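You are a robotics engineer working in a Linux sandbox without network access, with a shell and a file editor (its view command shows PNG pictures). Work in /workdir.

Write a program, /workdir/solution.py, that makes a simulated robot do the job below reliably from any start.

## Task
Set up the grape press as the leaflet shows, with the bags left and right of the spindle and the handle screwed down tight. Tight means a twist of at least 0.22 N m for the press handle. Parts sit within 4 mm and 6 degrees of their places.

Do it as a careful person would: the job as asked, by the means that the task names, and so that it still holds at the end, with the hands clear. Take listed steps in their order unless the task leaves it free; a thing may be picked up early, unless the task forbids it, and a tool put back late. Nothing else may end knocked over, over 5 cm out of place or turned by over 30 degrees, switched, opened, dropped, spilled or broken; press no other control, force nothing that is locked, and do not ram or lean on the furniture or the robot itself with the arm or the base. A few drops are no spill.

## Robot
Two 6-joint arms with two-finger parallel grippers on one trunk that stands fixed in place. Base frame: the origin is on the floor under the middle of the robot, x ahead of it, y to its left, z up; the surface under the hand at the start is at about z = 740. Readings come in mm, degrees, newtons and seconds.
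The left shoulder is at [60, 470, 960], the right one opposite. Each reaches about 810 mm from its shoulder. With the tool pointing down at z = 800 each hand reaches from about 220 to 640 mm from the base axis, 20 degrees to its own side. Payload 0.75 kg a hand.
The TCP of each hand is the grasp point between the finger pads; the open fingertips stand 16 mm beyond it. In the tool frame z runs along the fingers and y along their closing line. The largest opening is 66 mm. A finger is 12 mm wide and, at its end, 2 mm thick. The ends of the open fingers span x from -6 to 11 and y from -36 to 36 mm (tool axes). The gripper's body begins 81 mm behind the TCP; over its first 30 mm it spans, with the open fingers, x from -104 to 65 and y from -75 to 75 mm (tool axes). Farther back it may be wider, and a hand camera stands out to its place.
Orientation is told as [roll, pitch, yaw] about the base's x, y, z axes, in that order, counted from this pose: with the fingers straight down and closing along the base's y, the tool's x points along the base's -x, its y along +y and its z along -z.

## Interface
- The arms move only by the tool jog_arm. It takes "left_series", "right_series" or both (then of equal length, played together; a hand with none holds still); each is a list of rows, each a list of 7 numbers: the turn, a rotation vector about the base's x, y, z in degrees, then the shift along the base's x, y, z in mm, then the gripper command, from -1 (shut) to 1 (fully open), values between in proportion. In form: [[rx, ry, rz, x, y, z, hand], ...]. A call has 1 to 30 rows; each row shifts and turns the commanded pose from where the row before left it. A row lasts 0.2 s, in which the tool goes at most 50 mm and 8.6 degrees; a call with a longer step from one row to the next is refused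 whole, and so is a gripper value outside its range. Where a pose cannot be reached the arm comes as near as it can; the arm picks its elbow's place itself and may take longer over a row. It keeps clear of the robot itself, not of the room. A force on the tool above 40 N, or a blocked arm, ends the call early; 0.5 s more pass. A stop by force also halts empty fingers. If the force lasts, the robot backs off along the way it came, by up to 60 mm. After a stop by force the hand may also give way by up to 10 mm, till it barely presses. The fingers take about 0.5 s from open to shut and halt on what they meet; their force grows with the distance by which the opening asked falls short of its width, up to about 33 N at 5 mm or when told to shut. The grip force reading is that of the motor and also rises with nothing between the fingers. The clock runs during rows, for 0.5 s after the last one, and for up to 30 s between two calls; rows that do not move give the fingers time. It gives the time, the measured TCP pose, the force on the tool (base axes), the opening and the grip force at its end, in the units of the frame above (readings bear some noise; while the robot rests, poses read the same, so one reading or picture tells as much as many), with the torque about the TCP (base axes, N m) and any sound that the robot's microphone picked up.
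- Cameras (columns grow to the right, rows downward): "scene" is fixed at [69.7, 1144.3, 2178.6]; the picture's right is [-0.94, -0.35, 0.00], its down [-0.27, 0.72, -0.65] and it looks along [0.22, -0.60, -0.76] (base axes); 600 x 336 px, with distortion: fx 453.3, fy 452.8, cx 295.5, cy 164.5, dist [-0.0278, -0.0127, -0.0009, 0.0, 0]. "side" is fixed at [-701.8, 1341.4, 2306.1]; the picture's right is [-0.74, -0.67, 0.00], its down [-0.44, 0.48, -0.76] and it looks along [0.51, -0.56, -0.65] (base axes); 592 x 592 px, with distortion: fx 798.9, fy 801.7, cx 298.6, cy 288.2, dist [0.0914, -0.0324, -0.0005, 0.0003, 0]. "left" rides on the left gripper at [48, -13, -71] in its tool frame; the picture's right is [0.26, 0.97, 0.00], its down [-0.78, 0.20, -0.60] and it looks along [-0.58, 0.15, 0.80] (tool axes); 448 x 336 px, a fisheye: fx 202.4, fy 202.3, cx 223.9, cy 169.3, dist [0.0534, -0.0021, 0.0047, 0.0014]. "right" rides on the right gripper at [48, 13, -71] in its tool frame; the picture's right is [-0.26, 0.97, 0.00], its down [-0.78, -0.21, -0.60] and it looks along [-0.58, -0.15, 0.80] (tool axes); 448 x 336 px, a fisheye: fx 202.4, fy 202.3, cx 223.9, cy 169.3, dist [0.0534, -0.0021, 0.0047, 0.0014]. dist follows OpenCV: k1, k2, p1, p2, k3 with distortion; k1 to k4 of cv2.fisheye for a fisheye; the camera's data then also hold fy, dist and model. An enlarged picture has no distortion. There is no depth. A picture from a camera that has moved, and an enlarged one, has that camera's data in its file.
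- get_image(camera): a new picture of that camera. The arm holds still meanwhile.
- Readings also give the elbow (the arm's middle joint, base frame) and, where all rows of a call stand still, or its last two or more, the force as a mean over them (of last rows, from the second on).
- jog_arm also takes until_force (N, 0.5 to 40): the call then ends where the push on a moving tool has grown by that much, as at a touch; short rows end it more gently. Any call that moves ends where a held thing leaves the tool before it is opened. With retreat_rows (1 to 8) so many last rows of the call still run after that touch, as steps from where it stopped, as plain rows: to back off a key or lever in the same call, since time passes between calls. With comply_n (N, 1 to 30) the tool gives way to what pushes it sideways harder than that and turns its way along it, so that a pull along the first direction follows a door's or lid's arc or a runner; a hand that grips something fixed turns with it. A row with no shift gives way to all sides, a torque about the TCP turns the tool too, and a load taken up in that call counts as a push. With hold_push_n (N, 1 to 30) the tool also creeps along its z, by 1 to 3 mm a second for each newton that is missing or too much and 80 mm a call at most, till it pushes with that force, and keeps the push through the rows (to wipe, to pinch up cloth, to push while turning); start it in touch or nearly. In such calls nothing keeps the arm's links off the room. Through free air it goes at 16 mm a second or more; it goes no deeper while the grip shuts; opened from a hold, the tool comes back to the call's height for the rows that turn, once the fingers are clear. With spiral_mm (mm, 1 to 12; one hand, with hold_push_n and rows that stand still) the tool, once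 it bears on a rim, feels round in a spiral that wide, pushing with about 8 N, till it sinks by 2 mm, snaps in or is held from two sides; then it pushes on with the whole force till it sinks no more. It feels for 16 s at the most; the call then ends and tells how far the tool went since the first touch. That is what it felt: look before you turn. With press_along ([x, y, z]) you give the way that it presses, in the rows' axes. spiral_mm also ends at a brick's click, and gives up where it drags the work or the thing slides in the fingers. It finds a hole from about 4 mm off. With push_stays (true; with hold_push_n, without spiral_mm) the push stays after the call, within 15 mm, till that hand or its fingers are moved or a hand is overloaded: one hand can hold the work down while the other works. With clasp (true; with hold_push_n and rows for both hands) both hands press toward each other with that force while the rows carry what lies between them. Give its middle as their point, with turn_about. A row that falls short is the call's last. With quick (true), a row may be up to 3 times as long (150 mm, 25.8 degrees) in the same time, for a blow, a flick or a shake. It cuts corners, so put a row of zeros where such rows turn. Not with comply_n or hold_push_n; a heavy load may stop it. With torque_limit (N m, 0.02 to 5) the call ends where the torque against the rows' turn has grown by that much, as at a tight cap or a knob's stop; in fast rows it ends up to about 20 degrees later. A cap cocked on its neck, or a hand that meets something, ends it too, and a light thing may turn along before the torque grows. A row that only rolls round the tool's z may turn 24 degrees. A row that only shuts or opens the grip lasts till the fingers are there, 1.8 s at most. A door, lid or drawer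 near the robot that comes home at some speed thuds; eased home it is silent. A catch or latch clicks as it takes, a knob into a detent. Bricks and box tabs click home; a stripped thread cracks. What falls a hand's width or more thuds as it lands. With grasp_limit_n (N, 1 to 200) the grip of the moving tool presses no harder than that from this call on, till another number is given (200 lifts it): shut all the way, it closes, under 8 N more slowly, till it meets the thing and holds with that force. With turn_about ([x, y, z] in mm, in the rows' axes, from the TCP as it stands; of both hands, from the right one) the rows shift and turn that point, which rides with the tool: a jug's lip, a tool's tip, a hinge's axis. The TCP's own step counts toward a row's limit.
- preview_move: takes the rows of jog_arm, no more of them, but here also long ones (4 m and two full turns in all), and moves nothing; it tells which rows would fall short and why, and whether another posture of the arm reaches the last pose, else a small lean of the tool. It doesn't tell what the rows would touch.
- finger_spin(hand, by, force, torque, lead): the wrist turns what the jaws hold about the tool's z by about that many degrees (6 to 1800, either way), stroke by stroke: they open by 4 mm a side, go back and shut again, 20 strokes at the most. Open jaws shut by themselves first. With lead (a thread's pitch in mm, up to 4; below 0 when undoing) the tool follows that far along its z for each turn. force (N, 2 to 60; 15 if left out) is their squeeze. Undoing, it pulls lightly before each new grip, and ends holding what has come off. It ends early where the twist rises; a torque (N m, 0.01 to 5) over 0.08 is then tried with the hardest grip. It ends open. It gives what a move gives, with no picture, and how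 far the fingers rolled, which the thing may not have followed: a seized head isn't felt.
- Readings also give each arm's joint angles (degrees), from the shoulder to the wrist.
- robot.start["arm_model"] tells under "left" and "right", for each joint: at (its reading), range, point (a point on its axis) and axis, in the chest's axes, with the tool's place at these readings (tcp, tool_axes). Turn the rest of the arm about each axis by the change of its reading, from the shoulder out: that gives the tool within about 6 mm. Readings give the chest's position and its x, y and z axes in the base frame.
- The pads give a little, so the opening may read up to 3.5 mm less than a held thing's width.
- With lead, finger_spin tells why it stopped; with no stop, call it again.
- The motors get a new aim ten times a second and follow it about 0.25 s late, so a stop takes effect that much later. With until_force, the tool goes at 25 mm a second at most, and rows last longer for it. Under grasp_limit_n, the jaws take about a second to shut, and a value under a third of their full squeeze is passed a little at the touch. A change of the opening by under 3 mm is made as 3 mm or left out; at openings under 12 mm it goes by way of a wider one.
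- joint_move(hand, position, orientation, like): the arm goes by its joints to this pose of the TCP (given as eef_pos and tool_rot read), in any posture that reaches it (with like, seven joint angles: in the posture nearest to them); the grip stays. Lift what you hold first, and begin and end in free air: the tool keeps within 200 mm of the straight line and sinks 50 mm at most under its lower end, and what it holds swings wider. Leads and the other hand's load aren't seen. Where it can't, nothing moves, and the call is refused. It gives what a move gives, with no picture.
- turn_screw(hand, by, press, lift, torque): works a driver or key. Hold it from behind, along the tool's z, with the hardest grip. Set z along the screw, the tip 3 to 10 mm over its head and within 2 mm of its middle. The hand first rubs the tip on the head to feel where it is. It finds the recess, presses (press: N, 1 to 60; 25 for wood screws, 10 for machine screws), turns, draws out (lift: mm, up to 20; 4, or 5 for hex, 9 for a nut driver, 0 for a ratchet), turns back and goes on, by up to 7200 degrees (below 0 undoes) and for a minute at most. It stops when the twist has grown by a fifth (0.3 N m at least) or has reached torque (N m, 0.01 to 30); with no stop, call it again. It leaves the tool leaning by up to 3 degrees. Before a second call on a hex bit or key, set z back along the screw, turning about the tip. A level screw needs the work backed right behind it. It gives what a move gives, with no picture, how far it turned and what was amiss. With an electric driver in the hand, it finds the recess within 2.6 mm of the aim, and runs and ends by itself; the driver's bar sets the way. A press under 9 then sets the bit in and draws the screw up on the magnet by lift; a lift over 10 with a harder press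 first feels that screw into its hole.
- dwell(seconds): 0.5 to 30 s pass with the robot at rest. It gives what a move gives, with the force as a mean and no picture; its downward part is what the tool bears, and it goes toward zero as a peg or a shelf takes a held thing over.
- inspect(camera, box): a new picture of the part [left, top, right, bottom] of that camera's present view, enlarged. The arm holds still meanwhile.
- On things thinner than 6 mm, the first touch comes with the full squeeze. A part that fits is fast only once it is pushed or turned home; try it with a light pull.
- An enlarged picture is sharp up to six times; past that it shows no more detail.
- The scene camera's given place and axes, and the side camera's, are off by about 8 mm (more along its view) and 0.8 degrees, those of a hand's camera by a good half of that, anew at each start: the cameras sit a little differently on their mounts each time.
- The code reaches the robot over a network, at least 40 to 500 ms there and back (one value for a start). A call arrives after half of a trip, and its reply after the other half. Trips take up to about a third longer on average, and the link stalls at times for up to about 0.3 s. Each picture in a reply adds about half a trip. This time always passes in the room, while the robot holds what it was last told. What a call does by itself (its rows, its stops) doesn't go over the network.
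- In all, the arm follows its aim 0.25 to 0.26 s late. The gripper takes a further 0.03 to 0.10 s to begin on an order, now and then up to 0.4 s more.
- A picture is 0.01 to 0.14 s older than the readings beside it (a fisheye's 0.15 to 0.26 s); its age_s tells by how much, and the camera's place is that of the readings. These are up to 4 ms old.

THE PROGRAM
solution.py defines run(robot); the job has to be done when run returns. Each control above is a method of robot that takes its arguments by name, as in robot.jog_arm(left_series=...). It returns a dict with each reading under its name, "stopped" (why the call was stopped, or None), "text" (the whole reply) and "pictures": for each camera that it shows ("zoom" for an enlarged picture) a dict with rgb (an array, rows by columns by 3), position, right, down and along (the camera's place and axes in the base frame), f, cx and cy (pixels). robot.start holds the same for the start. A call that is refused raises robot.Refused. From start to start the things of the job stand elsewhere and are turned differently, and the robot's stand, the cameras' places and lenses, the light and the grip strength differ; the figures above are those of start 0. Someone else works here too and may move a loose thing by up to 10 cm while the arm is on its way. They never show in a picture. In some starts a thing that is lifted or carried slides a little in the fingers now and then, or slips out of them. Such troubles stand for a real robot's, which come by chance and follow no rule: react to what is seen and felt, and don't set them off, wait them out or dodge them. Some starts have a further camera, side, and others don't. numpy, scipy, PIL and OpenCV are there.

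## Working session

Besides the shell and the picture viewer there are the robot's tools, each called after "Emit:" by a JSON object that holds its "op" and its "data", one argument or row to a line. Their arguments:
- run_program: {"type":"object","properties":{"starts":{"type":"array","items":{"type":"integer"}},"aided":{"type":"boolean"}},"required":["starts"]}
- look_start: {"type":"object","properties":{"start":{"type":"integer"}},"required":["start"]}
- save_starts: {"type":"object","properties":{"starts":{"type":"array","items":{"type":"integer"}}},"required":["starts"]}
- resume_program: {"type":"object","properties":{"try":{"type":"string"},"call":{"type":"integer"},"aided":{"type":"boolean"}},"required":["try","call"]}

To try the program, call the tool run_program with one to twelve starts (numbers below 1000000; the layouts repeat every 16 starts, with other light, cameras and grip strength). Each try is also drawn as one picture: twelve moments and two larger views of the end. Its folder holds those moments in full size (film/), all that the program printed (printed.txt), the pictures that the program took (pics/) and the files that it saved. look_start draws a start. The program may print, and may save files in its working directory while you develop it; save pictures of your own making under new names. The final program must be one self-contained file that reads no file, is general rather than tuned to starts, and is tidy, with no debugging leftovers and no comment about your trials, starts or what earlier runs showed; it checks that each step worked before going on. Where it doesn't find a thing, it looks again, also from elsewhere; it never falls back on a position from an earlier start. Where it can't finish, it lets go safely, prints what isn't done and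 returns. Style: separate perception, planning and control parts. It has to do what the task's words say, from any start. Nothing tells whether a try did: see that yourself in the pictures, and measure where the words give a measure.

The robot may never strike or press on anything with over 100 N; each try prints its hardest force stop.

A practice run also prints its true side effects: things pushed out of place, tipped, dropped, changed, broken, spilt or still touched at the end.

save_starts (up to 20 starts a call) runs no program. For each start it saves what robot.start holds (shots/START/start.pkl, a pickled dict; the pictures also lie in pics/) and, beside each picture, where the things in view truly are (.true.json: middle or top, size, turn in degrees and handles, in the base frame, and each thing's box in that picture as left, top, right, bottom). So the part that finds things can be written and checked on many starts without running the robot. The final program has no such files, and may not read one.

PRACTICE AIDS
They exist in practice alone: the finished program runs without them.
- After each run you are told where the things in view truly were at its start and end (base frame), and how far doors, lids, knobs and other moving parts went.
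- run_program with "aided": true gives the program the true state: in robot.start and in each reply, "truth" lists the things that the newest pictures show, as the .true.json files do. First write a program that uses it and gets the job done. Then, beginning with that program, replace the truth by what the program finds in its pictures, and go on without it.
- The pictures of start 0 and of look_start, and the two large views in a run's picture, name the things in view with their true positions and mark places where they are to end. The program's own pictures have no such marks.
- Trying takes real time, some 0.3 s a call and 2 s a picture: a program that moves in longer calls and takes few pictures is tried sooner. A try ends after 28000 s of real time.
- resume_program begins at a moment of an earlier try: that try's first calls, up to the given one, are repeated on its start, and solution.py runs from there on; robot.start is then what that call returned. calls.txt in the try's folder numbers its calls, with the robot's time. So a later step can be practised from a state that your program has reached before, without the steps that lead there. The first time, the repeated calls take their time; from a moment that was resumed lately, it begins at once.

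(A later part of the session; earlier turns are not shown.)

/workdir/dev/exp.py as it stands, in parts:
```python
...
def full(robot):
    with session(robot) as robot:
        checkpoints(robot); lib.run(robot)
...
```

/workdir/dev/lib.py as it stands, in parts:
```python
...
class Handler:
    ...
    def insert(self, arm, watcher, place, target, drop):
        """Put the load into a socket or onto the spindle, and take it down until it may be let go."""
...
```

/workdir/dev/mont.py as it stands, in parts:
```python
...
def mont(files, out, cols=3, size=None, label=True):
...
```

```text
truly, at the end (base frame, mm): oak stave middle [627.0, 0.0, 837.0], turned 0.0 degrees; oak stave middle [560.0, 67.0, 837.0], turned 90.0 degrees; oak stave middle [608.0, -47.0, 837.0], turned -45.0 degrees; oak stave middle [560.0, -67.0, 837.0], turned -90.0 degrees; oak stave middle [493.0, 0.0, 837.0], turned 180.0 degrees; oak stave middle [513.0, 47.0, 837.0], turned 135.0 degrees; oak stave middle [512.0, -47.0, 837.0], turned -135.0 degrees; oak stave middle [608.0, 47.0, 837.0], turned -135.0 degrees; iron hoop middle [560.0, 0.0, 886.0], turned 136.0 degrees; grape bag middle [560.0, 31.0, 815.0], turned 90.0 degrees; grape bag middle [560.0, -30.0, 815.0], turned -89.0 degrees; pressing board middle [559.0, 0.0, 865.0], turned 41.0 degrees; spacer block middle [559.0, 1.0, 916.0], turned -124.0 degrees; spacer block middle [560.0, 0.0, 892.0], turned 179.0 degrees; thrust washer middle [560.0, 1.0, 932.0], turned 25.0 degrees; press handle middle [560.0, 0.0, 950.0], turned 4.0 degrees
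The bag sits 0.5 mm and 0.0 degrees from its place.
Trouble: the bag is not where it was.
The bag sits 1.3 mm and 0.6 degrees from its place.
Trouble: the stave is not where it was.
The stave sits 0.3 mm and 0.1 degrees from its place.
The stave sits 0.5 mm and 0.3 degrees from its place.
The stave sits 0.5 mm and 0.2 degrees from its place.
The stave sits 0.8 mm and 0.4 degrees from its place.
The stave sits 0.4 mm and 0.3 degrees from its place.
The stave sits 0.6 mm and 0.2 degrees from its place.
The stave sits 0.4 mm and 0.9 degrees from its place.
The stave sits 0.6 mm and 0.1 degrees from its place.
The hoop sits 1.8 mm and 0.7 degrees from its place.
The board sits 0.9 mm and 0.2 degrees from its place.
The spacer sits 0.8 mm and 0.3 degrees from its place.
The spacer sits 0.9 mm and 0.3 degrees from its place.
The washer sits 0.4 mm and 0.1 degrees from its place.
The handle sits 1.4 mm and 0.6 degrees from its place.
The handle is tight: it took a twist of 0.58 N m.
The press is set up.

start 84: the program ran to its end; ended at 2064 s after 1616 calls; force stops 0; side effects: none; picture: runs/036_start84/film.png
truly, at the start (base frame, mm): oak stave middle [431.0, 292.0, 803.0], turned -105.0 degrees; oak stave middle [419.0, 249.0, 803.0], turned -105.0 degrees; oak stave middle [408.0, 207.0, 803.0], turned -105.0 degrees; oak stave middle [396.0, 164.0, 803.0], turned -105.0 degrees; oak stave middle [508.0, 271.0, 803.0], turned -105.0 degrees; oak stave middle [496.0, 229.0, 803.0], turned -105.0 degrees; oak stave middle [485.0, 186.0, 803.0], turned -105.0 degrees; oak stave middle [474.0, 144.0, 803.0], turned -105.0 degrees; iron hoop middle [596.0, -409.0, 751.0], turned 67.0 degrees; grape bag middle [417.0, -245.0, 775.0], turned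 -115.0 degrees; grape bag middle [578.0, -196.0, 775.0], turned -91.0 degrees; pressing board middle [393.0, -379.0, 755.0], turned 92.0 degrees; spacer block middle [610.0, 167.0, 752.0], turned 66.0 degrees; spacer block middle [384.0, 383.0, 752.0], turned -34.0 degrees; thrust washer middle [661.0, 400.0, 744.0], turned 94.0 degrees; press handle middle [364.0, 4.0, 753.0], turned -79.0 degrees
truly, at the end (base frame, mm): oak stave middle [493.0, -50.0, 837.0], turned 180.0 degrees; oak stave middle [512.0, -97.0, 837.0], turned -135.0 degrees; oak stave middle [607.0, -3.0, 837.0], turned -135.0 degrees; oak stave middle [627.0, -50.0, 837.0], turned 180.0 degrees; oak stave middle [513.0, -3.0, 837.0], turned 135.0 degrees; oak stave middle [559.0, 17.0, 837.0], turned -90.0 degrees; oak stave middle [561.0, -116.0, 838.0], turned -90.0 degrees; oak stave middle [607.0, -97.0, 837.0], turned -45.0 degrees; iron hoop middle [559.0, -49.0, 886.0], turned 135.0 degrees; grape bag middle [560.0, -18.0, 815.0], turned 89.0 degrees; grape bag middle [560.0, -81.0, 815.0], turned -91.0 degrees; pressing board middle [561.0, -50.0, 865.0], turned 15.0 degrees; spacer block middle [560.0, -49.0, 916.0], turned 93.0 degrees; spacer block middle [559.0, -50.0, 892.0], turned 47.0 degrees; thrust washer middle [559.0, -50.0, 932.0], turned -8.0 degrees; press handle middle [560.0, -50.0, 950.0], turned -159.0 degrees
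Trouble: the right arm stopped in row 5 (right hand): the held thing left the tool; the commanded pose is now the measured one.
The bag sits 1.3 mm and 0.4 degrees from its place.
The bag sits 0.9 mm and 0.3 degrees from its place.
The stave sits 0.4 mm and 0.1 degrees from its place.
The stave sits 0.5 mm and 0.0 degrees from its place.
The stave sits 0.8 mm and 0.3 degrees from its place.
The stave sits 0.4 mm and 0.2 degrees from its place.
The stave sits 0.7 mm and 0.4 degrees from its place.
The stave sits 0.9 mm and 0.3 degrees from its place.
The stave sits 0.5 mm and 0.2 degrees from its place.
The stave sits 0.3 mm and 0.2 degrees from its place.
The hoop sits 2.1 mm and 0.2 degrees from its place.
The board sits 1.2 mm and 0.1 degrees from its place.
The spacer sits 1.1 mm and 0.3 degrees from its place.
The spacer sits 1.3 mm and 0.2 degrees from its place.
The washer sits 1.3 mm and 0.3 degrees from its place.
The handle sits 0.4 mm and 0.3 degrees from its place.
Trouble: the left hand is held up by something.
Trouble: the left hand is held up by something.
Trouble: the handle is not where it was.
Trouble: the handle is not where it was.
Trouble: the left hand is held up by something.
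Trouble: the handle is not where it was.
Not done: the handle is not where it was. Still to do: tightening the handle.

start 85: the program ran to its end; ended at 2418 s after 1490 calls; force stops 0; side effects: none; picture: runs/036_start85/film.png
truly, at the start (base frame, mm): oak stave middle [417.0, 341.0, 803.0], turned -95.0 degrees; oak stave middle [413.0, 297.0, 803.0], turned -95.0 degrees; oak stave middle [409.0, 253.0, 803.0], turned -95.0 degrees; oak stave middle [405.0, 209.0, 803.0], turned -95.0 degrees; oak stave middle [497.0, 333.0, 803.0], turned -95.0 degrees; oak stave middle [493.0, 289.0, 803.0], turned -95.0 degrees; oak stave middle [489.0, 245.0, 803.0], turned -95.0 degrees; oak stave middle [484.0, 202.0, 803.0], turned -95.0 degrees; iron hoop middle [734.0, -372.0, 751.0], turned -30.0 degrees; grape bag middle [432.0, -218.0, 775.0], turned 79.0 degrees; grape bag middle [570.0, -260.0, 775.0], turned 10.0 degrees; pressing board middle [502.0, -418.0, 755.0], turned -5.0 degrees; spacer block middle [652.0, 380.0, 752.0], turned -79.0 degrees; spacer block middle [618.0, 287.0, 752.0], turned 58.0 degrees; thrust washer middle [608.0, 105.0, 744.0], turned 112.0 degrees; press handle middle [359.0, -48.0, 753.0], turned -90.0 degrees
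truly, at the end (base frame, mm): oak stave middle [561.0, 17.0, 837.0], turned 90.0 degrees; oak stave middle [514.0, -3.0, 837.0], turned 135.0 degrees; oak stave middle [608.0, -3.0, 837.0], turned -135.0 degrees; oak stave middle [628.0, -50.0, 837.0], turned 180.0 degrees; oak stave middle [494.0, -50.0, 837.0], turned 0.0 degrees; oak stave middle [514.0, -97.0, 837.0], turned -135.0 degrees; oak stave middle [561.0, -117.0, 837.0], turned 90.0 degrees; oak stave middle [608.0, -97.0, 837.0], turned -45.0 degrees; iron hoop middle [561.0, -51.0, 886.0], turned 0.0 degrees; grape bag middle [560.0, -18.0, 815.0], turned 90.0 degrees; grape bag middle [561.0, -80.0, 815.0], turned -90.0 degrees; pressing board middle [560.0, -51.0, 865.0], turned -34.0 degrees; spacer block middle [560.0, -49.0, 892.0], turned -79.0 degrees; spacer block middle [560.0, -49.0, 916.0], turned 72.0 degrees; thrust washer middle [560.0, -50.0, 932.0], turned 126.0 degrees; press handle middle [561.0, -50.0, 950.0], turned -145.0 degrees
The bag sits 1.2 mm and 1.4 degrees from its place.
The bag sits 0.8 mm and 0.2 degrees from its place.
Trouble: the right hand is held up by something.
The stave sits 0.3 mm and 0.1 degrees from its place.
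The stave sits 0.7 mm and 0.3 degrees from its place.
The stave sits 0.5 mm and 0.1 degrees from its place.
The stave sits 0.7 mm and 0.2 degrees from its place.
The stave sits 0.2 mm and 0.1 degrees from its place.
The stave sits 0.3 mm and 0.3 degrees from its place.
The stave sits 0.5 mm and 0.1 degrees from its place.
The stave sits 0.5 mm and 0.2 degrees from its place.
The hoop sits 1.7 mm and 0.1 degrees from its place.
The board sits 1.0 mm and 0.0 degrees from its place.
The spacer sits 1.4 mm and 0.1 degrees from its place.
The spacer sits 1.4 mm and 0.1 degrees from its place.
The washer sits 0.8 mm and 0.1 degrees from its place.
The handle sits 1.3 mm and 0.6 degrees from its place.
The handle is tight: it took a twist of 0.52 N m.
The press is set up.

start 86: the program ran to its end; ended at 2393 s after 1422 calls; force stops 0; side effects: none; picture: runs/036_start86/film.png
truly, at the start (base frame, mm): oak stave middle [399.0, 322.0, 803.0], turned -74.0 degrees; oak stave middle [411.0, 280.0, 803.0], turned -74.0 degrees; oak stave middle [423.0, 238.0, 803.0], turned -74.0 degrees; oak stave middle [436.0, 195.0, 803.0], turned -74.0 degrees; oak stave middle [476.0, 344.0, 803.0], turned -74.0 degrees; oak stave middle [488.0, 302.0, 803.0], turned -74.0 degrees; oak stave middle [500.0, 260.0, 803.0], turned -74.0 degrees; oak stave middle [512.0, 217.0, 803.0], turned -74.0 degrees; iron hoop middle [696.0, -322.0, 751.0], turned -169.0 degrees; grape bag middle [526.0, -248.0, 775.0], turned -157.0 degrees; grape bag middle [637.0, -156.0, 775.0], turned 91.0 degrees; pressing board middle [482.0, -430.0, 755.0], turned -108.0 degrees; spacer block middle [541.0, 442.0, 752.0], turned -177.0 degrees; spacer block middle [759.0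, 335.0, 752.0], turned -153.0 degrees; thrust washer middle [657.0, 191.0, 744.0], turned -31.0 degrees; press handle middle [382.0, -64.0, 753.0], turned -100.0 degrees
truly, at the end (base frame, mm): oak stave middle [493.0, 0.0, 837.0], turned 0.0 degrees; oak stave middle [513.0, 47.0, 837.0], turned 135.0 degrees; oak stave middle [559.0, 67.0, 837.0], turned 90.0 degrees; oak stave middle [607.0, 47.0, 837.0], turned -135.0 degrees; oak stave middle [626.0, -1.0, 837.0], turned 0.0 degrees; oak stave middle [512.0, -47.0, 837.0], turned -135.0 degrees; oak stave middle [559.0, -66.0, 838.0], turned 90.0 degrees; oak stave middle [606.0, -48.0, 837.0], turned 135.0 degrees; iron hoop middle [559.0, 0.0, 886.0], turned -134.0 degrees; grape bag middle [560.0, 30.0, 815.0], turned 90.0 degrees; grape bag middle [559.0, -32.0, 815.0], turned -91.0 degrees; pressing board middle [559.0, 0.0, 865.0], turned -154.0 degrees; spacer block middle [559.0, 0.0, 892.0], turned -134.0 degrees; spacer block middle [559.0, 0.0, 916.0], turned 163.0 degrees; thrust washer middle [559.0, 0.0, 932.0], turned -79.0 degrees; press handle middle [560.0, 0.0, 950.0], turned -176.0 degrees
The bag sits 0.4 mm and 0.1 degrees from its place.
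The bag sits 2.1 mm and 0.7 degrees from its place.
The stave sits 0.2 mm and 0.5 degrees from its place.
The stave sits 0.7 mm and 0.1 degrees from its place.
The stave sits 0.6 mm and 0.1 degrees from its place.
The stave sits 0.8 mm and 0.2 degrees from its place.
The stave sits 0.3 mm and 0.1 degrees from its place.
The stave sits 0.1 mm and 0.2 degrees from its place.
The stave sits 0.6 mm and 0.2 degrees from its place.
The stave sits 0.9 mm and 0.1 degrees from its place.
The hoop sits 2.4 mm and 0.9 degrees from its place.
The board sits 0.9 mm and 0.1 degrees from its place.
The spacer sits 0.9 mm and 0.1 degrees from its place.
The spacer sits 0.2 mm and 0.1 degrees from its place.
The washer sits 0.5 mm and 0.2 degrees from its place.
The handle sits 0.4 mm and 0.9 degrees from its place.
The handle is tight: it took a twist of 0.55 N m.
The press is set up.

start 87: the program ran to its end; ended at 2164 s after 1492 calls; force stops 1, the hardest at 40 N; side effects: none; picture: runs/036_start87/film.png
truly, at the start (base frame, mm): oak stave middle [421.0, 269.0, 803.0], turned -88.0 degrees; oak stave middle [423.0, 225.0, 803.0], turned -88.0 degrees; oak stave middle [424.0, 181.0, 803.0], turned -88.0 degrees; oak stave middle [425.0, 137.0, 803.0], turned -88.0 degrees; oak stave middle [501.0, 272.0, 803.0], turned -88.0 degrees; oak stave middle [503.0, 228.0, 803.0], turned -88.0 degrees; oak stave middle [504.0, 184.0, 803.0], turned -88.0 degrees; oak stave middle [505.0, 140.0, 803.0], turned -88.0 degrees; iron hoop middle [682.0, -533.0, 751.0], turned 8.0 degrees; grape bag middle [494.0, -293.0, 775.0], turned -168.0 degrees; grape bag middle [654.0, -280.0, 775.0], turned -63.0 degrees; pressing board middle [464.0, -514.0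, 755.0], turned -111.0 degrees; spacer block middle [599.0, 67.0, 752.0], turned 81.0 degrees; spacer block middle [625.0, 176.0, 752.0], turned 4.0 degrees; thrust washer middle [371.0, 65.0, 744.0], turned 22.0 degrees; press handle middle [384.0, -218.0, 753.0], turned -79.0 degrees
truly, at the end (base frame, mm): oak stave middle [493.0, -100.0, 837.0], turned 0.0 degrees; oak stave middle [560.0, -33.0, 837.0], turned -90.0 degrees; oak stave middle [607.0, -53.0, 837.0], turned -135.0 degrees; oak stave middle [626.0, -100.0, 838.0], turned 180.0 degrees; oak stave middle [513.0, -52.0, 837.0], turned -45.0 degrees; oak stave middle [607.0, -147.0, 837.0], turned -45.0 degrees; oak stave middle [513.0, -147.0, 837.0], turned -135.0 degrees; oak stave middle [560.0, -166.0, 838.0], turned -90.0 degrees; iron hoop middle [559.0, -101.0, 886.0], turned 45.0 degrees; grape bag middle [561.0, -70.0, 815.0], turned 90.0 degrees; grape bag middle [561.0, -129.0, 815.0], turned -91.0 degrees; pressing board middle [559.0, -100.0, 865.0], turned -146.0 degrees; spacer block middle [559.0, -100.0, 916.0], turned 137.0 degrees; spacer block middle [559.0, -101.0, 892.0], turned 64.0 degrees; thrust washer middle [560.0, -99.0, 932.0], turned 20.0 degrees; press handle middle [560.0, -100.0, 950.0], turned -173.0 degrees
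The bag sits 1.1 mm and 0.2 degrees from its place.
The bag sits 2.2 mm and 0.7 degrees from its place.
The stave sits 0.4 mm and 0.2 degrees from its place.
Trouble: the left arm stopped in row 15 (left hand): the force on the tool passed its limit at 40 N (the readings are from after the stop) (hand on the other arm); the commanded pose is now the measured one.
The stave sits 0.5 mm and 0.3 degrees from its place.
The stave sits 0.7 mm and 0.2 degrees from its place.
The stave sits 0.5 mm and 0.1 degrees from its place.
The stave sits 0.4 mm and 0.4 degrees from its place.
The stave sits 0.3 mm and 0.1 degrees from its place.
The stave sits 0.7 mm and 0.3 degrees from its place.
The stave sits 1.6 mm and 0.3 degrees from its place.
The hoop sits 2.8 mm and 0.1 degrees from its place.
The board sits 0.4 mm and 0.1 degrees from its place.
The spacer sits 1.2 mm and 0.2 degrees from its place.
The spacer sits 1.3 mm and 0.1 degrees from its place.
The washer sits 1.1 mm and 0.0 degrees from its place.
The handle sits 0.3 mm and 0.5 degrees from its place.
Trouble: the right hand is held up by something.
The handle is tight: it took a twist of 0.46 N m.
The press is set up.

start 88: the program ran to its end; ended at 1945 s after 1360 calls; force stops 0; side effects: none; picture: runs/036_start88/film.png
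truly, at the start (base frame, mm): oak stave middle [477.0, 205.0, 803.0], turned -91.0 degrees; oak stave middle [476.0, 161.0, 803.0], turned -91.0 degrees; oak stave middle [476.0, 117.0, 803.0], turned -91.0 degrees; oak stave middle [475.0, 73.0, 803.0], turned -91.0 degrees; oak stave middle [557.0, 204.0, 803.0], turned -91.0 degrees; oak stave middle [556.0, 160.0, 803.0], turned -91.0 degrees; oak stave middle [556.0, 116.0, 803.0], turned -91.0 degrees; oak stave middle [555.0, 72.0, 803.0], turned -91.0 degrees; iron hoop middle [630.0, -452.0, 751.0], turned -138.0 degrees; grape bag middle [349.0, -374.0, 775.0], turned 174.0 degrees; grape bag middle [508.0, -252.0, 775.0], turned -86.0 degrees; pressing board middle [398.0, -540.0, 755.0], turned -15.0 degrees; spacer block middle [690.0, 223.0, 752.0], turned -59.0 degrees; spacer block middle [592.0, 390.0, 752.0], turned -40.0 degrees; thrust washer middle [543.0, 310.0, 744.0], turned -38.0 degrees; press handle middle [320.0, -57.0, 753.0], turned -79.0 degrees
truly, at the end (base frame, mm): oak stave middle [510.0, -33.0, 837.0], turned -90.0 degrees; oak stave middle [510.0, -167.0, 837.0], turned 90.0 degrees; oak stave middle [557.0, -147.0, 837.0], turned 135.0 degrees; oak stave middle [576.0, -101.0, 837.0], turned 0.0 degrees; oak stave middle [463.0, -52.0, 837.0], turned -45.0 degrees; oak stave middle [443.0, -100.0, 837.0], turned -180.0 degrees; oak stave middle [463.0, -147.0, 838.0], turned -135.0 degrees; oak stave middle [557.0, -53.0, 837.0], turned -135.0 degrees; iron hoop middle [509.0, -100.0, 886.0], turned -90.0 degrees; grape bag middle [509.0, -69.0, 815.0], turned 90.0 degrees; grape bag middle [510.0, -130.0, 815.0], turned -90.0 degrees; pressing board middle [509.0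, -100.0, 865.0], turned -16.0 degrees; spacer block middle [509.0, -99.0, 916.0], turned -77.0 degrees; spacer block middle [511.0, -100.0, 892.0], turned -134.0 degrees; thrust washer middle [509.0, -100.0, 932.0], turned -31.0 degrees; press handle middle [510.0, -100.0, 950.0], turned -162.0 degrees
The bag sits 0.6 mm and 0.8 degrees from its place.
The bag sits 0.1 mm and 0.4 degrees from its place.
The stave sits 0.6 mm and 0.2 degrees from its place.
The stave sits 0.5 mm and 0.2 degrees from its place.
The stave sits 0.7 mm and 0.2 degrees from its place.
The stave sits 0.7 mm and 0.0 degrees from its place.
The stave sits 0.5 mm and 0.5 degrees from its place.
The stave sits 0.6 mm and 0.1 degrees from its place.
The stave sits 0.7 mm and 0.2 degrees from its place.
The stave sits 1.4 mm and 0.3 degrees from its place.
The hoop sits 1.9 mm and 0.4 degrees from its place.
Trouble: the board is not where it was.
The board sits 1.4 mm and 0.1 degrees from its place.
The spacer sits 0.8 mm and 0.2 degrees from its place.
The spacer sits 0.8 mm and 0.2 degrees from its place.
Trouble: the left arm stopped in row 6 (left hand): the held thing left the tool; the commanded pose is now the measured one.
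The washer sits 0.6 mm and 0.2 degrees from its place.
The handle sits 0.5 mm and 0.3 degrees from its place.
The handle is tight: it took a twist of 0.55 N m.
The press is set up.

start 89: the program ran to its end; ended at 2287 s after 1534 calls; force stops 0; side effects: none; picture: runs/036_start89/film.png
truly, at the start (base frame, mm): oak stave middle [338.0, 201.0, 803.0], turned -91.0 degrees; oak stave middle [337.0, 157.0, 803.0], turned -91.0 degrees; oak stave middle [335.0, 113.0, 803.0], turned -91.0 degrees; oak stave middle [334.0, 69.0, 803.0], turned -91.0 degrees; oak stave middle [418.0, 199.0, 803.0], turned -91.0 degrees; oak stave middle [417.0, 155.0, 803.0], turned -91.0 degrees; oak stave middle [415.0, 111.0, 803.0], turned -91.0 degrees; oak stave middle [414.0, 67.0, 803.0], turned -91.0 degrees; iron hoop middle [612.0, -571.0, 751.0], turned -156.0 degrees; grape bag middle [433.0, -377.0, 775.0], turned 127.0 degrees; grape bag middle [545.0, -377.0, 775.0], turned -16.0 degrees; pressing board middle [406.0, -519.0, 755.0], turned -78.0 degrees; spacer block middle [625.0, 249.0, 752.0], turned 61.0 degrees; spacer block middle [400.0, 281.0, 752.0], turned -90.0 degrees; thrust washer middle [559.0, 107.0, 744.0], turned -54.0 degrees; press handle middle [311.0, -102.0, 753.0], turned 99.0 degrees
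truly, at the end (base frame, mm): oak stave middle [443.0, -150.0, 837.0], turned 180.0 degrees; oak stave middle [509.0, -217.0, 837.0], turned -90.0 degrees; oak stave middle [557.0, -103.0, 837.0], turned -135.0 degrees; oak stave middle [577.0, -150.0, 837.0], turned 0.0 degrees; oak stave middle [463.0, -103.0, 837.0], turned -45.0 degrees; oak stave middle [463.0, -197.0, 838.0], turned -135.0 degrees; oak stave middle [510.0, -83.0, 837.0], turned -90.0 degrees; oak stave middle [557.0, -197.0, 837.0], turned -45.0 degrees; iron hoop middle [511.0, -149.0, 886.0], turned -45.0 degrees; grape bag middle [512.0, -179.0, 815.0], turned -90.0 degrees; grape bag middle [511.0, -119.0, 815.0], turned 91.0 degrees; pressing board middle [509.0, -150.0, 865.0], turned 177.0 degrees; spacer block middle [509.0, -150.0, 916.0], turned 13.0 degrees; spacer block middle [509.0, -151.0, 892.0], turned 176.0 degrees; thrust washer middle [511.0, -150.0, 932.0], turned -154.0 degrees; press handle middle [510.0, -150.0, 950.0], turned 6.0 degrees
The bag sits 0.9 mm and 1.0 degrees from its place.
The bag sits 2.4 mm and 0.3 degrees from its place.
The stave sits 0.7 mm and 0.1 degrees from its place.
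The stave sits 0.3 mm and 0.2 degrees from its place.
The stave sits 0.5 mm and 0.3 degrees from its place.
The stave sits 0.9 mm and 0.0 degrees from its place.
The stave sits 0.5 mm and 0.2 degrees from its place.
The stave sits 0.6 mm and 0.2 degrees from its place.
The stave sits 0.6 mm and 0.3 degrees from its place.
The stave sits 0.4 mm and 0.3 degrees from its place.
The hoop sits 2.3 mm and 0.6 degrees from its place.
The board sits 0.9 mm and 0.3 degrees from its place.
The spacer sits 0.6 mm and 0.1 degrees from its place.
The spacer sits 0.8 mm and 0.3 degrees from its place.
The washer sits 0.8 mm and 0.0 degrees from its place.
The handle sits 0.5 mm and 0.4 degrees from its place.
Trouble: the right hand is held up by something.
Trouble: the right hand is held up by something.
Trouble: the right hand is held up by something.
Trouble: the right hand is held up by something.
Trouble: the right hand is held up by something.
Trouble: the handle is not where it was.
Not done: the handle is not where it was. Still to do: tightening the handle.

start 90: the program ran to its end; ended at 1823 s after 1360 calls; force stops 0; side effects: none; picture: runs/036_start90/film.png
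truly, at the start (base frame, mm): oak stave middle [337.0, 287.0, 803.0], turned -62.0 degrees; oak stave middle [358.0, 248.0, 803.0], turned -62.0 degrees; oak stave middle [379.0, 210.0, 803.0], turned -62.0 degrees; oak stave middle [400.0, 171.0, 803.0], turned -62.0 degrees; oak stave middle [408.0, 325.0, 803.0], turned -62.0 degrees; oak stave middle [428.0, 286.0, 803.0], turned -62.0 degrees; oak stave middle [449.0, 248.0, 803.0], turned -62.0 degrees; oak stave middle [470.0, 209.0, 803.0], turned -62.0 degrees; iron hoop middle [494.0, -509.0, 751.0], turned -179.0 degrees; grape bag middle [456.0, -218.0, 775.0], turned 72.0 degrees; grape bag middle [667.0, -276.0, 775.0], turned 126.0 degrees; pressing board middle [378.0, -346.0, 755.0], turned -75.0 degrees; spacer block middle [587.0, 283.0, 752.0], turned -136.0 degrees; spacer block middle [520.0, 419.0, 752.0], turned 175.0 degrees; thrust washer middle [564.0, 196.0, 744.0], turned 168.0 degrees; press handle middle [316.0, -40.0, 753.0], turned 57.0 degrees
truly, at the end (base frame, mm): oak stave middle [445.0, -50.0, 838.0], turned 0.0 degrees; oak stave middle [463.0, -97.0, 837.0], turned 45.0 degrees; oak stave middle [557.0, -2.0, 837.0], turned -135.0 degrees; oak stave middle [577.0, -50.0, 837.0], turned 0.0 degrees; oak stave middle [462.0, -3.0, 837.0], turned 135.0 degrees; oak stave middle [509.0, 17.0, 837.0], turned 90.0 degrees; oak stave middle [510.0, -117.0, 837.0], turned -90.0 degrees; oak stave middle [557.0, -97.0, 837.0], turned 135.0 degrees; iron hoop middle [511.0, -50.0, 886.0], turned 0.0 degrees; grape bag middle [510.0, -21.0, 815.0], turned 89.0 degrees; grape bag middle [511.0, -79.0, 815.0], turned -91.0 degrees; pressing board middle [509.0, -50.0, 865.0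], turned -165.0 degrees; spacer block middle [509.0, -49.0, 916.0], turned -110.0 degrees; spacer block middle [509.0, -50.0, 892.0], turned 51.0 degrees; thrust washer middle [509.0, -50.0, 932.0], turned -154.0 degrees; press handle middle [510.0, -50.0, 950.0], turned 96.0 degrees
The bag sits 1.8 mm and 0.5 degrees from its place.
The bag sits 1.9 mm and 0.6 degrees from its place.
The stave sits 0.3 mm and 0.8 degrees from its place.
The stave sits 0.5 mm and 0.1 degrees from its place.
The stave sits 0.7 mm and 0.2 degrees from its place.
The stave sits 0.7 mm and 0.0 degrees from its place.
The stave sits 0.5 mm and 0.3 degrees from its place.
The stave sits 0.5 mm and 0.1 degrees from its place.
The stave sits 0.8 mm and 0.2 degrees from its place.
The stave sits 1.3 mm and 0.1 degrees from its place.
The hoop sits 1.7 mm and 0.2 degrees from its place.
The board sits 1.3 mm and 0.2 degrees from its place.
The spacer sits 0.5 mm and 0.1 degrees from its place.
The spacer sits 1.0 mm and 0.1 degrees from its place.
The washer sits 0.7 mm and 0.2 degrees from its place.
The handle sits 0.5 mm and 0.4 degrees from its place.
The handle is tight: it took a twist of 0.48 N m.
The press is set up.

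start 91: the program ran to its end; ended at 2093 s after 1498 calls; force stops 0; side effects: none; picture: runs/036_start91/film.png
truly, at the start (base frame, mm): oak stave middle [458.0, 336.0, 803.0], turned -103.0 degrees; oak stave middle [448.0, 293.0, 803.0], turned -103.0 degrees; oak stave middle [439.0, 250.0, 803.0], turned -103.0 degrees; oak stave middle [429.0, 207.0, 803.0], turned -103.0 degrees; oak stave middle [536.0, 318.0, 803.0], turned -103.0 degrees; oak stave middle [526.0, 275.0, 803.0], turned -103.0 degrees; oak stave middle [517.0, 232.0, 803.0], turned -103.0 degrees; oak stave middle [507.0, 190.0, 803.0], turned -103.0 degrees; iron hoop middle [732.0, -394.0, 751.0], turned -68.0 degrees; grape bag middle [421.0, -222.0, 775.0], turned 90.0 degrees; grape bag middle [595.0, -192.0, 775.0], turned -117.0 degrees; pressing board middle [528.0, -367.0, 755.0], turned -76.0 degrees; spacer block middle [760.0, 366.0, 752.0], turned 76.0 degrees; spacer block middle [701.0, 229.0, 752.0], turned 100.0 degrees; thrust washer middle [627.0, 241.0, 744.0], turned -61.0 degrees; press handle middle [352.0, 26.0, 753.0], turned -83.0 degrees
truly, at the end (base frame, mm): oak stave middle [627.0, 0.0, 837.0], turned 0.0 degrees; oak stave middle [560.0, -65.0, 838.0], turned -90.0 degrees; oak stave middle [606.0, -48.0, 837.0], turned -45.0 degrees; oak stave middle [560.0, 67.0, 837.0], turned 90.0 degrees; oak stave middle [493.0, 0.0, 837.0], turned 180.0 degrees; oak stave middle [513.0, 47.0, 837.0], turned 135.0 degrees; oak stave middle [512.0, -47.0, 837.0], turned -135.0 degrees; oak stave middle [607.0, 47.0, 837.0], turned -135.0 degrees; iron hoop middle [560.0, -1.0, 886.0], turned -46.0 degrees; grape bag middle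 [559.0, 30.0, 815.0], turned 90.0 degrees; grape bag middle [560.0, -29.0, 815.0], turned -89.0 degrees; pressing board middle [559.0, -1.0, 865.0], turned -78.0 degrees; spacer block middle [560.0, 1.0, 916.0], turned 90.0 degrees; spacer block middle [560.0, 0.0, 892.0], turned 114.0 degrees; thrust washer middle [560.0, 1.0, 932.0], turned -121.0 degrees; press handle middle [560.0, 0.0, 950.0], turned -160.0 degrees
Trouble: the bag is not where it was.
The bag sits 0.5 mm and 0.3 degrees from its place.
The bag sits 2.2 mm and 0.8 degrees from its place.
Trouble: the stave is not where it was.
The stave sits 0.5 mm and 0.1 degrees from its place.
The stave sits 0.7 mm and 0.0 degrees from its place.
The stave sits 0.4 mm and 0.1 degrees from its place.
The stave sits 0.7 mm and 0.2 degrees from its place.
The stave sits 0.4 mm and 0.4 degrees from its place.
The stave sits 0.5 mm and 0.0 degrees from its place.
The stave sits 0.5 mm and 0.1 degrees from its place.
The stave sits 0.8 mm and 0.2 degrees from its place.
The hoop sits 1.9 mm and 0.8 degrees from its place.
The board sits 0.7 mm and 0.2 degrees from its place.
The spacer sits 0.9 mm and 0.2 degrees from its place.
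The spacer sits 1.5 mm and 0.1 degrees from its place.
The washer sits 0.5 mm and 0.1 degrees from its place.
The handle sits 1.0 mm and 0.5 degrees from its place.
Trouble: the left hand is held up by something.
The handle is tight: it took a twist of 0.60 N m.
The press is set up.
```

```bash
cd /workdir; cp solution.py /workdir/dev/fallback_036.py; ls runs/036_start84 runs/036_start84/pics | tail -22; tail -150 runs/036_start84/calls.txt | awk '{printf "%s:%s ", $1,$4}'; cat dev/mont.py; cat > solution.py <<'EOF'
import sys; sys.path.insert(0,'/workdir/dev')
from exp import *
def run(robot): full(robot)
EOF
python3 - <<'EOF'
import sys,glob,os,cv2; sys.path.insert(0,'/workdir/dev')
from mont import mont
ims=[]
for s in (84,89):
    f=sorted(glob.glob(f'/workdir/runs/036_start{s}/pics/*.png'),key=lambda p:int(os.path.basename(p).split('_')[0]))[-12:]
    print([os.path.basename(p) for p in f])
    ims+=[cv2.imread(p)[:,:,::-1] for p in f]
mont(ims,'/workdir/view/a.png',6,260)
EOF
```

```text
944_zoom.json
944_zoom.png
949_zoom.json
949_zoom.png
952_zoom.json
952_zoom.png
963_zoom.json
963_zoom.png
964_zoom.json
964_zoom.png
966_zoom.json
966_zoom.png
967_zoom.json
967_zoom.png
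982_zoom.json
982_zoom.png
983_zoom.json
983_zoom.png
985_zoom.json
985_zoom.png
986_zoom.json
986_zoom.png
1467:jog_arm 1468:jog_arm 1469:jog_arm 1470:jog_arm 1471:jog_arm 1472:jog_arm 1473:jog_arm 1474:jog_arm 1475:jog_arm 1476:jog_arm 1477:jog_arm 1478:jog_arm 1479:jog_arm 1480:jog_arm 1481:jog_arm 1482:preview_move 1483:jog_arm 1484:dwell 1485:inspect 1486:jog_arm 1487:dwell 1488:inspect 1489:jog_arm 1490:jog_arm 1491:jog_arm 1492:jog_arm 1493:jog_arm 1494:jog_arm 1495:jog_arm 1496:jog_arm 1497:jog_arm 1498:jog_arm 1499:jog_arm 1500:jog_arm 1501:jog_arm 1502:jog_arm 1503:jog_arm 1504:jog_arm 1505:preview_move 1506:jog_arm 1507:preview_move 1508:jog_arm 1509:dwell 1510:inspect 1511:jog_arm 1512:dwell 1513:inspect 1514:jog_arm 1515:jog_arm 1516:jog_arm 1517:jog_arm 1518:jog_arm 1519:jog_arm 1520:jog_arm 1521:jog_arm 1522:jog_arm 1523:jog_arm 1524:dwell 1525:jog_arm 1526:dwell 1527:jog_arm 1528:jog_arm 1529:jog_arm 1530:joint_move 1531:preview_move 1532:jog_arm 1533:dwell 1534:inspect 1535:jog_arm 1536:dwell 1537:inspect 1538:jog_arm 1539:jog_arm 1540:jog_arm 1541:jog_arm 1542:jog_arm 1543:jog_arm 1544:jog_arm 1545:jog_arm 1546:jog_arm 1547:dwell 1548:jog_arm 1549:dwell 1550:jog_arm 1551:jog_arm 1552:jog_arm 1553:joint_move 1554:preview_move 1555:jog_arm 1556:dwell 1557:inspect 1558:jog_arm 1559:dwell 1560:inspect 1561:dwell 1562:jog_arm 1563:dwell 1564:jog_arm 1565:jog_arm 1566:jog_arm 1567:joint_move 1568:preview_move 1569:jog_arm 1570:dwell 1571:inspect 1572:jog_arm 1573:jog_arm 1574:dwell 1575:inspect 1576:dwell 1577:jog_arm 1578:dwell 1579:jog_arm 1580:jog_arm 1581:jog_arm 1582:joint_move 1583:preview_move 1584:jog_arm 1585:dwell 1586:inspect 1587:jog_arm 1588:dwell 1589:inspect 1590:jog_arm 1591:jog_arm 1592:jog_arm 1593:jog_arm 1594:jog_arm 1595:jog_arm 1596:jog_arm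 1597:jog_arm 1598:dwell 1599:jog_arm 1600:dwell 1601:jog_arm 1602:jog_arm 1603:jog_arm 1604:joint_move 1605:preview_move 1606:jog_arm 1607:dwell 1608:inspect 1609:dwell 1610:jog_arm 1611:dwell 1612:jog_arm 1613:jog_arm 1614:joint_move 1615:preview_move 1616:jog_arm import sys, cv2, numpy as np
def mont(files, out, cols=3, size=None, label=True):
    ims=[]
    for f in files:
        im=cv2.imread(f) if isinstance(f,str) else f
        if size:
            s=size/max(im.shape[:2]); im=cv2.resize(im,None,fx=s,fy=s,interpolation=cv2.INTER_CUBIC if s>1 else cv2.INTER_AREA)
        im=im.copy()
        if label and isinstance(f,str): cv2.putText(im,f.split('/')[-1][:-4],(3,12),0,0.4,(0,255,255),1)
        ims.append(im)
    h=max(i.shape[0] for i in ims); w=max(i.shape[1] for i in ims)
    rows=(len(ims)+cols-1)//cols
    M=np.zeros((rows*h,cols*w,3),np.uint8)
    for k,i in enumerate(ims):
        r,c=divmod(k,cols); M[r*h:r*h+i.shape[0],c*w:c*w+i.shape[1]]=i
    cv2.imwrite(out,M)
if __name__=='__main__':
    out=sys.argv[1]; cols=int(sys.argv[2]); size=int(sys.argv[3]) or None
    mont(sys.argv[4:],out,cols,size)
['1555_zoom.png', '1578_zoom.png', '1581_zoom.png', '1602_zoom.png', '1605_zoom.png', '1625_zoom.png', '1628_zoom.png', '1639_zoom.png', '1643_zoom.png', '1654_zoom.png', '1657_zoom.png', '1677_zoom.png']
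['1473_zoom.png', '1491_zoom.png', '1495_zoom.png', '1513_zoom.png', '1517_zoom.png', '1539_zoom.png', '1542_zoom.png', '1558_zoom.png', '1562_zoom.png', '1578_zoom.png', '1581_zoom.png', '1596_zoom.png']
```

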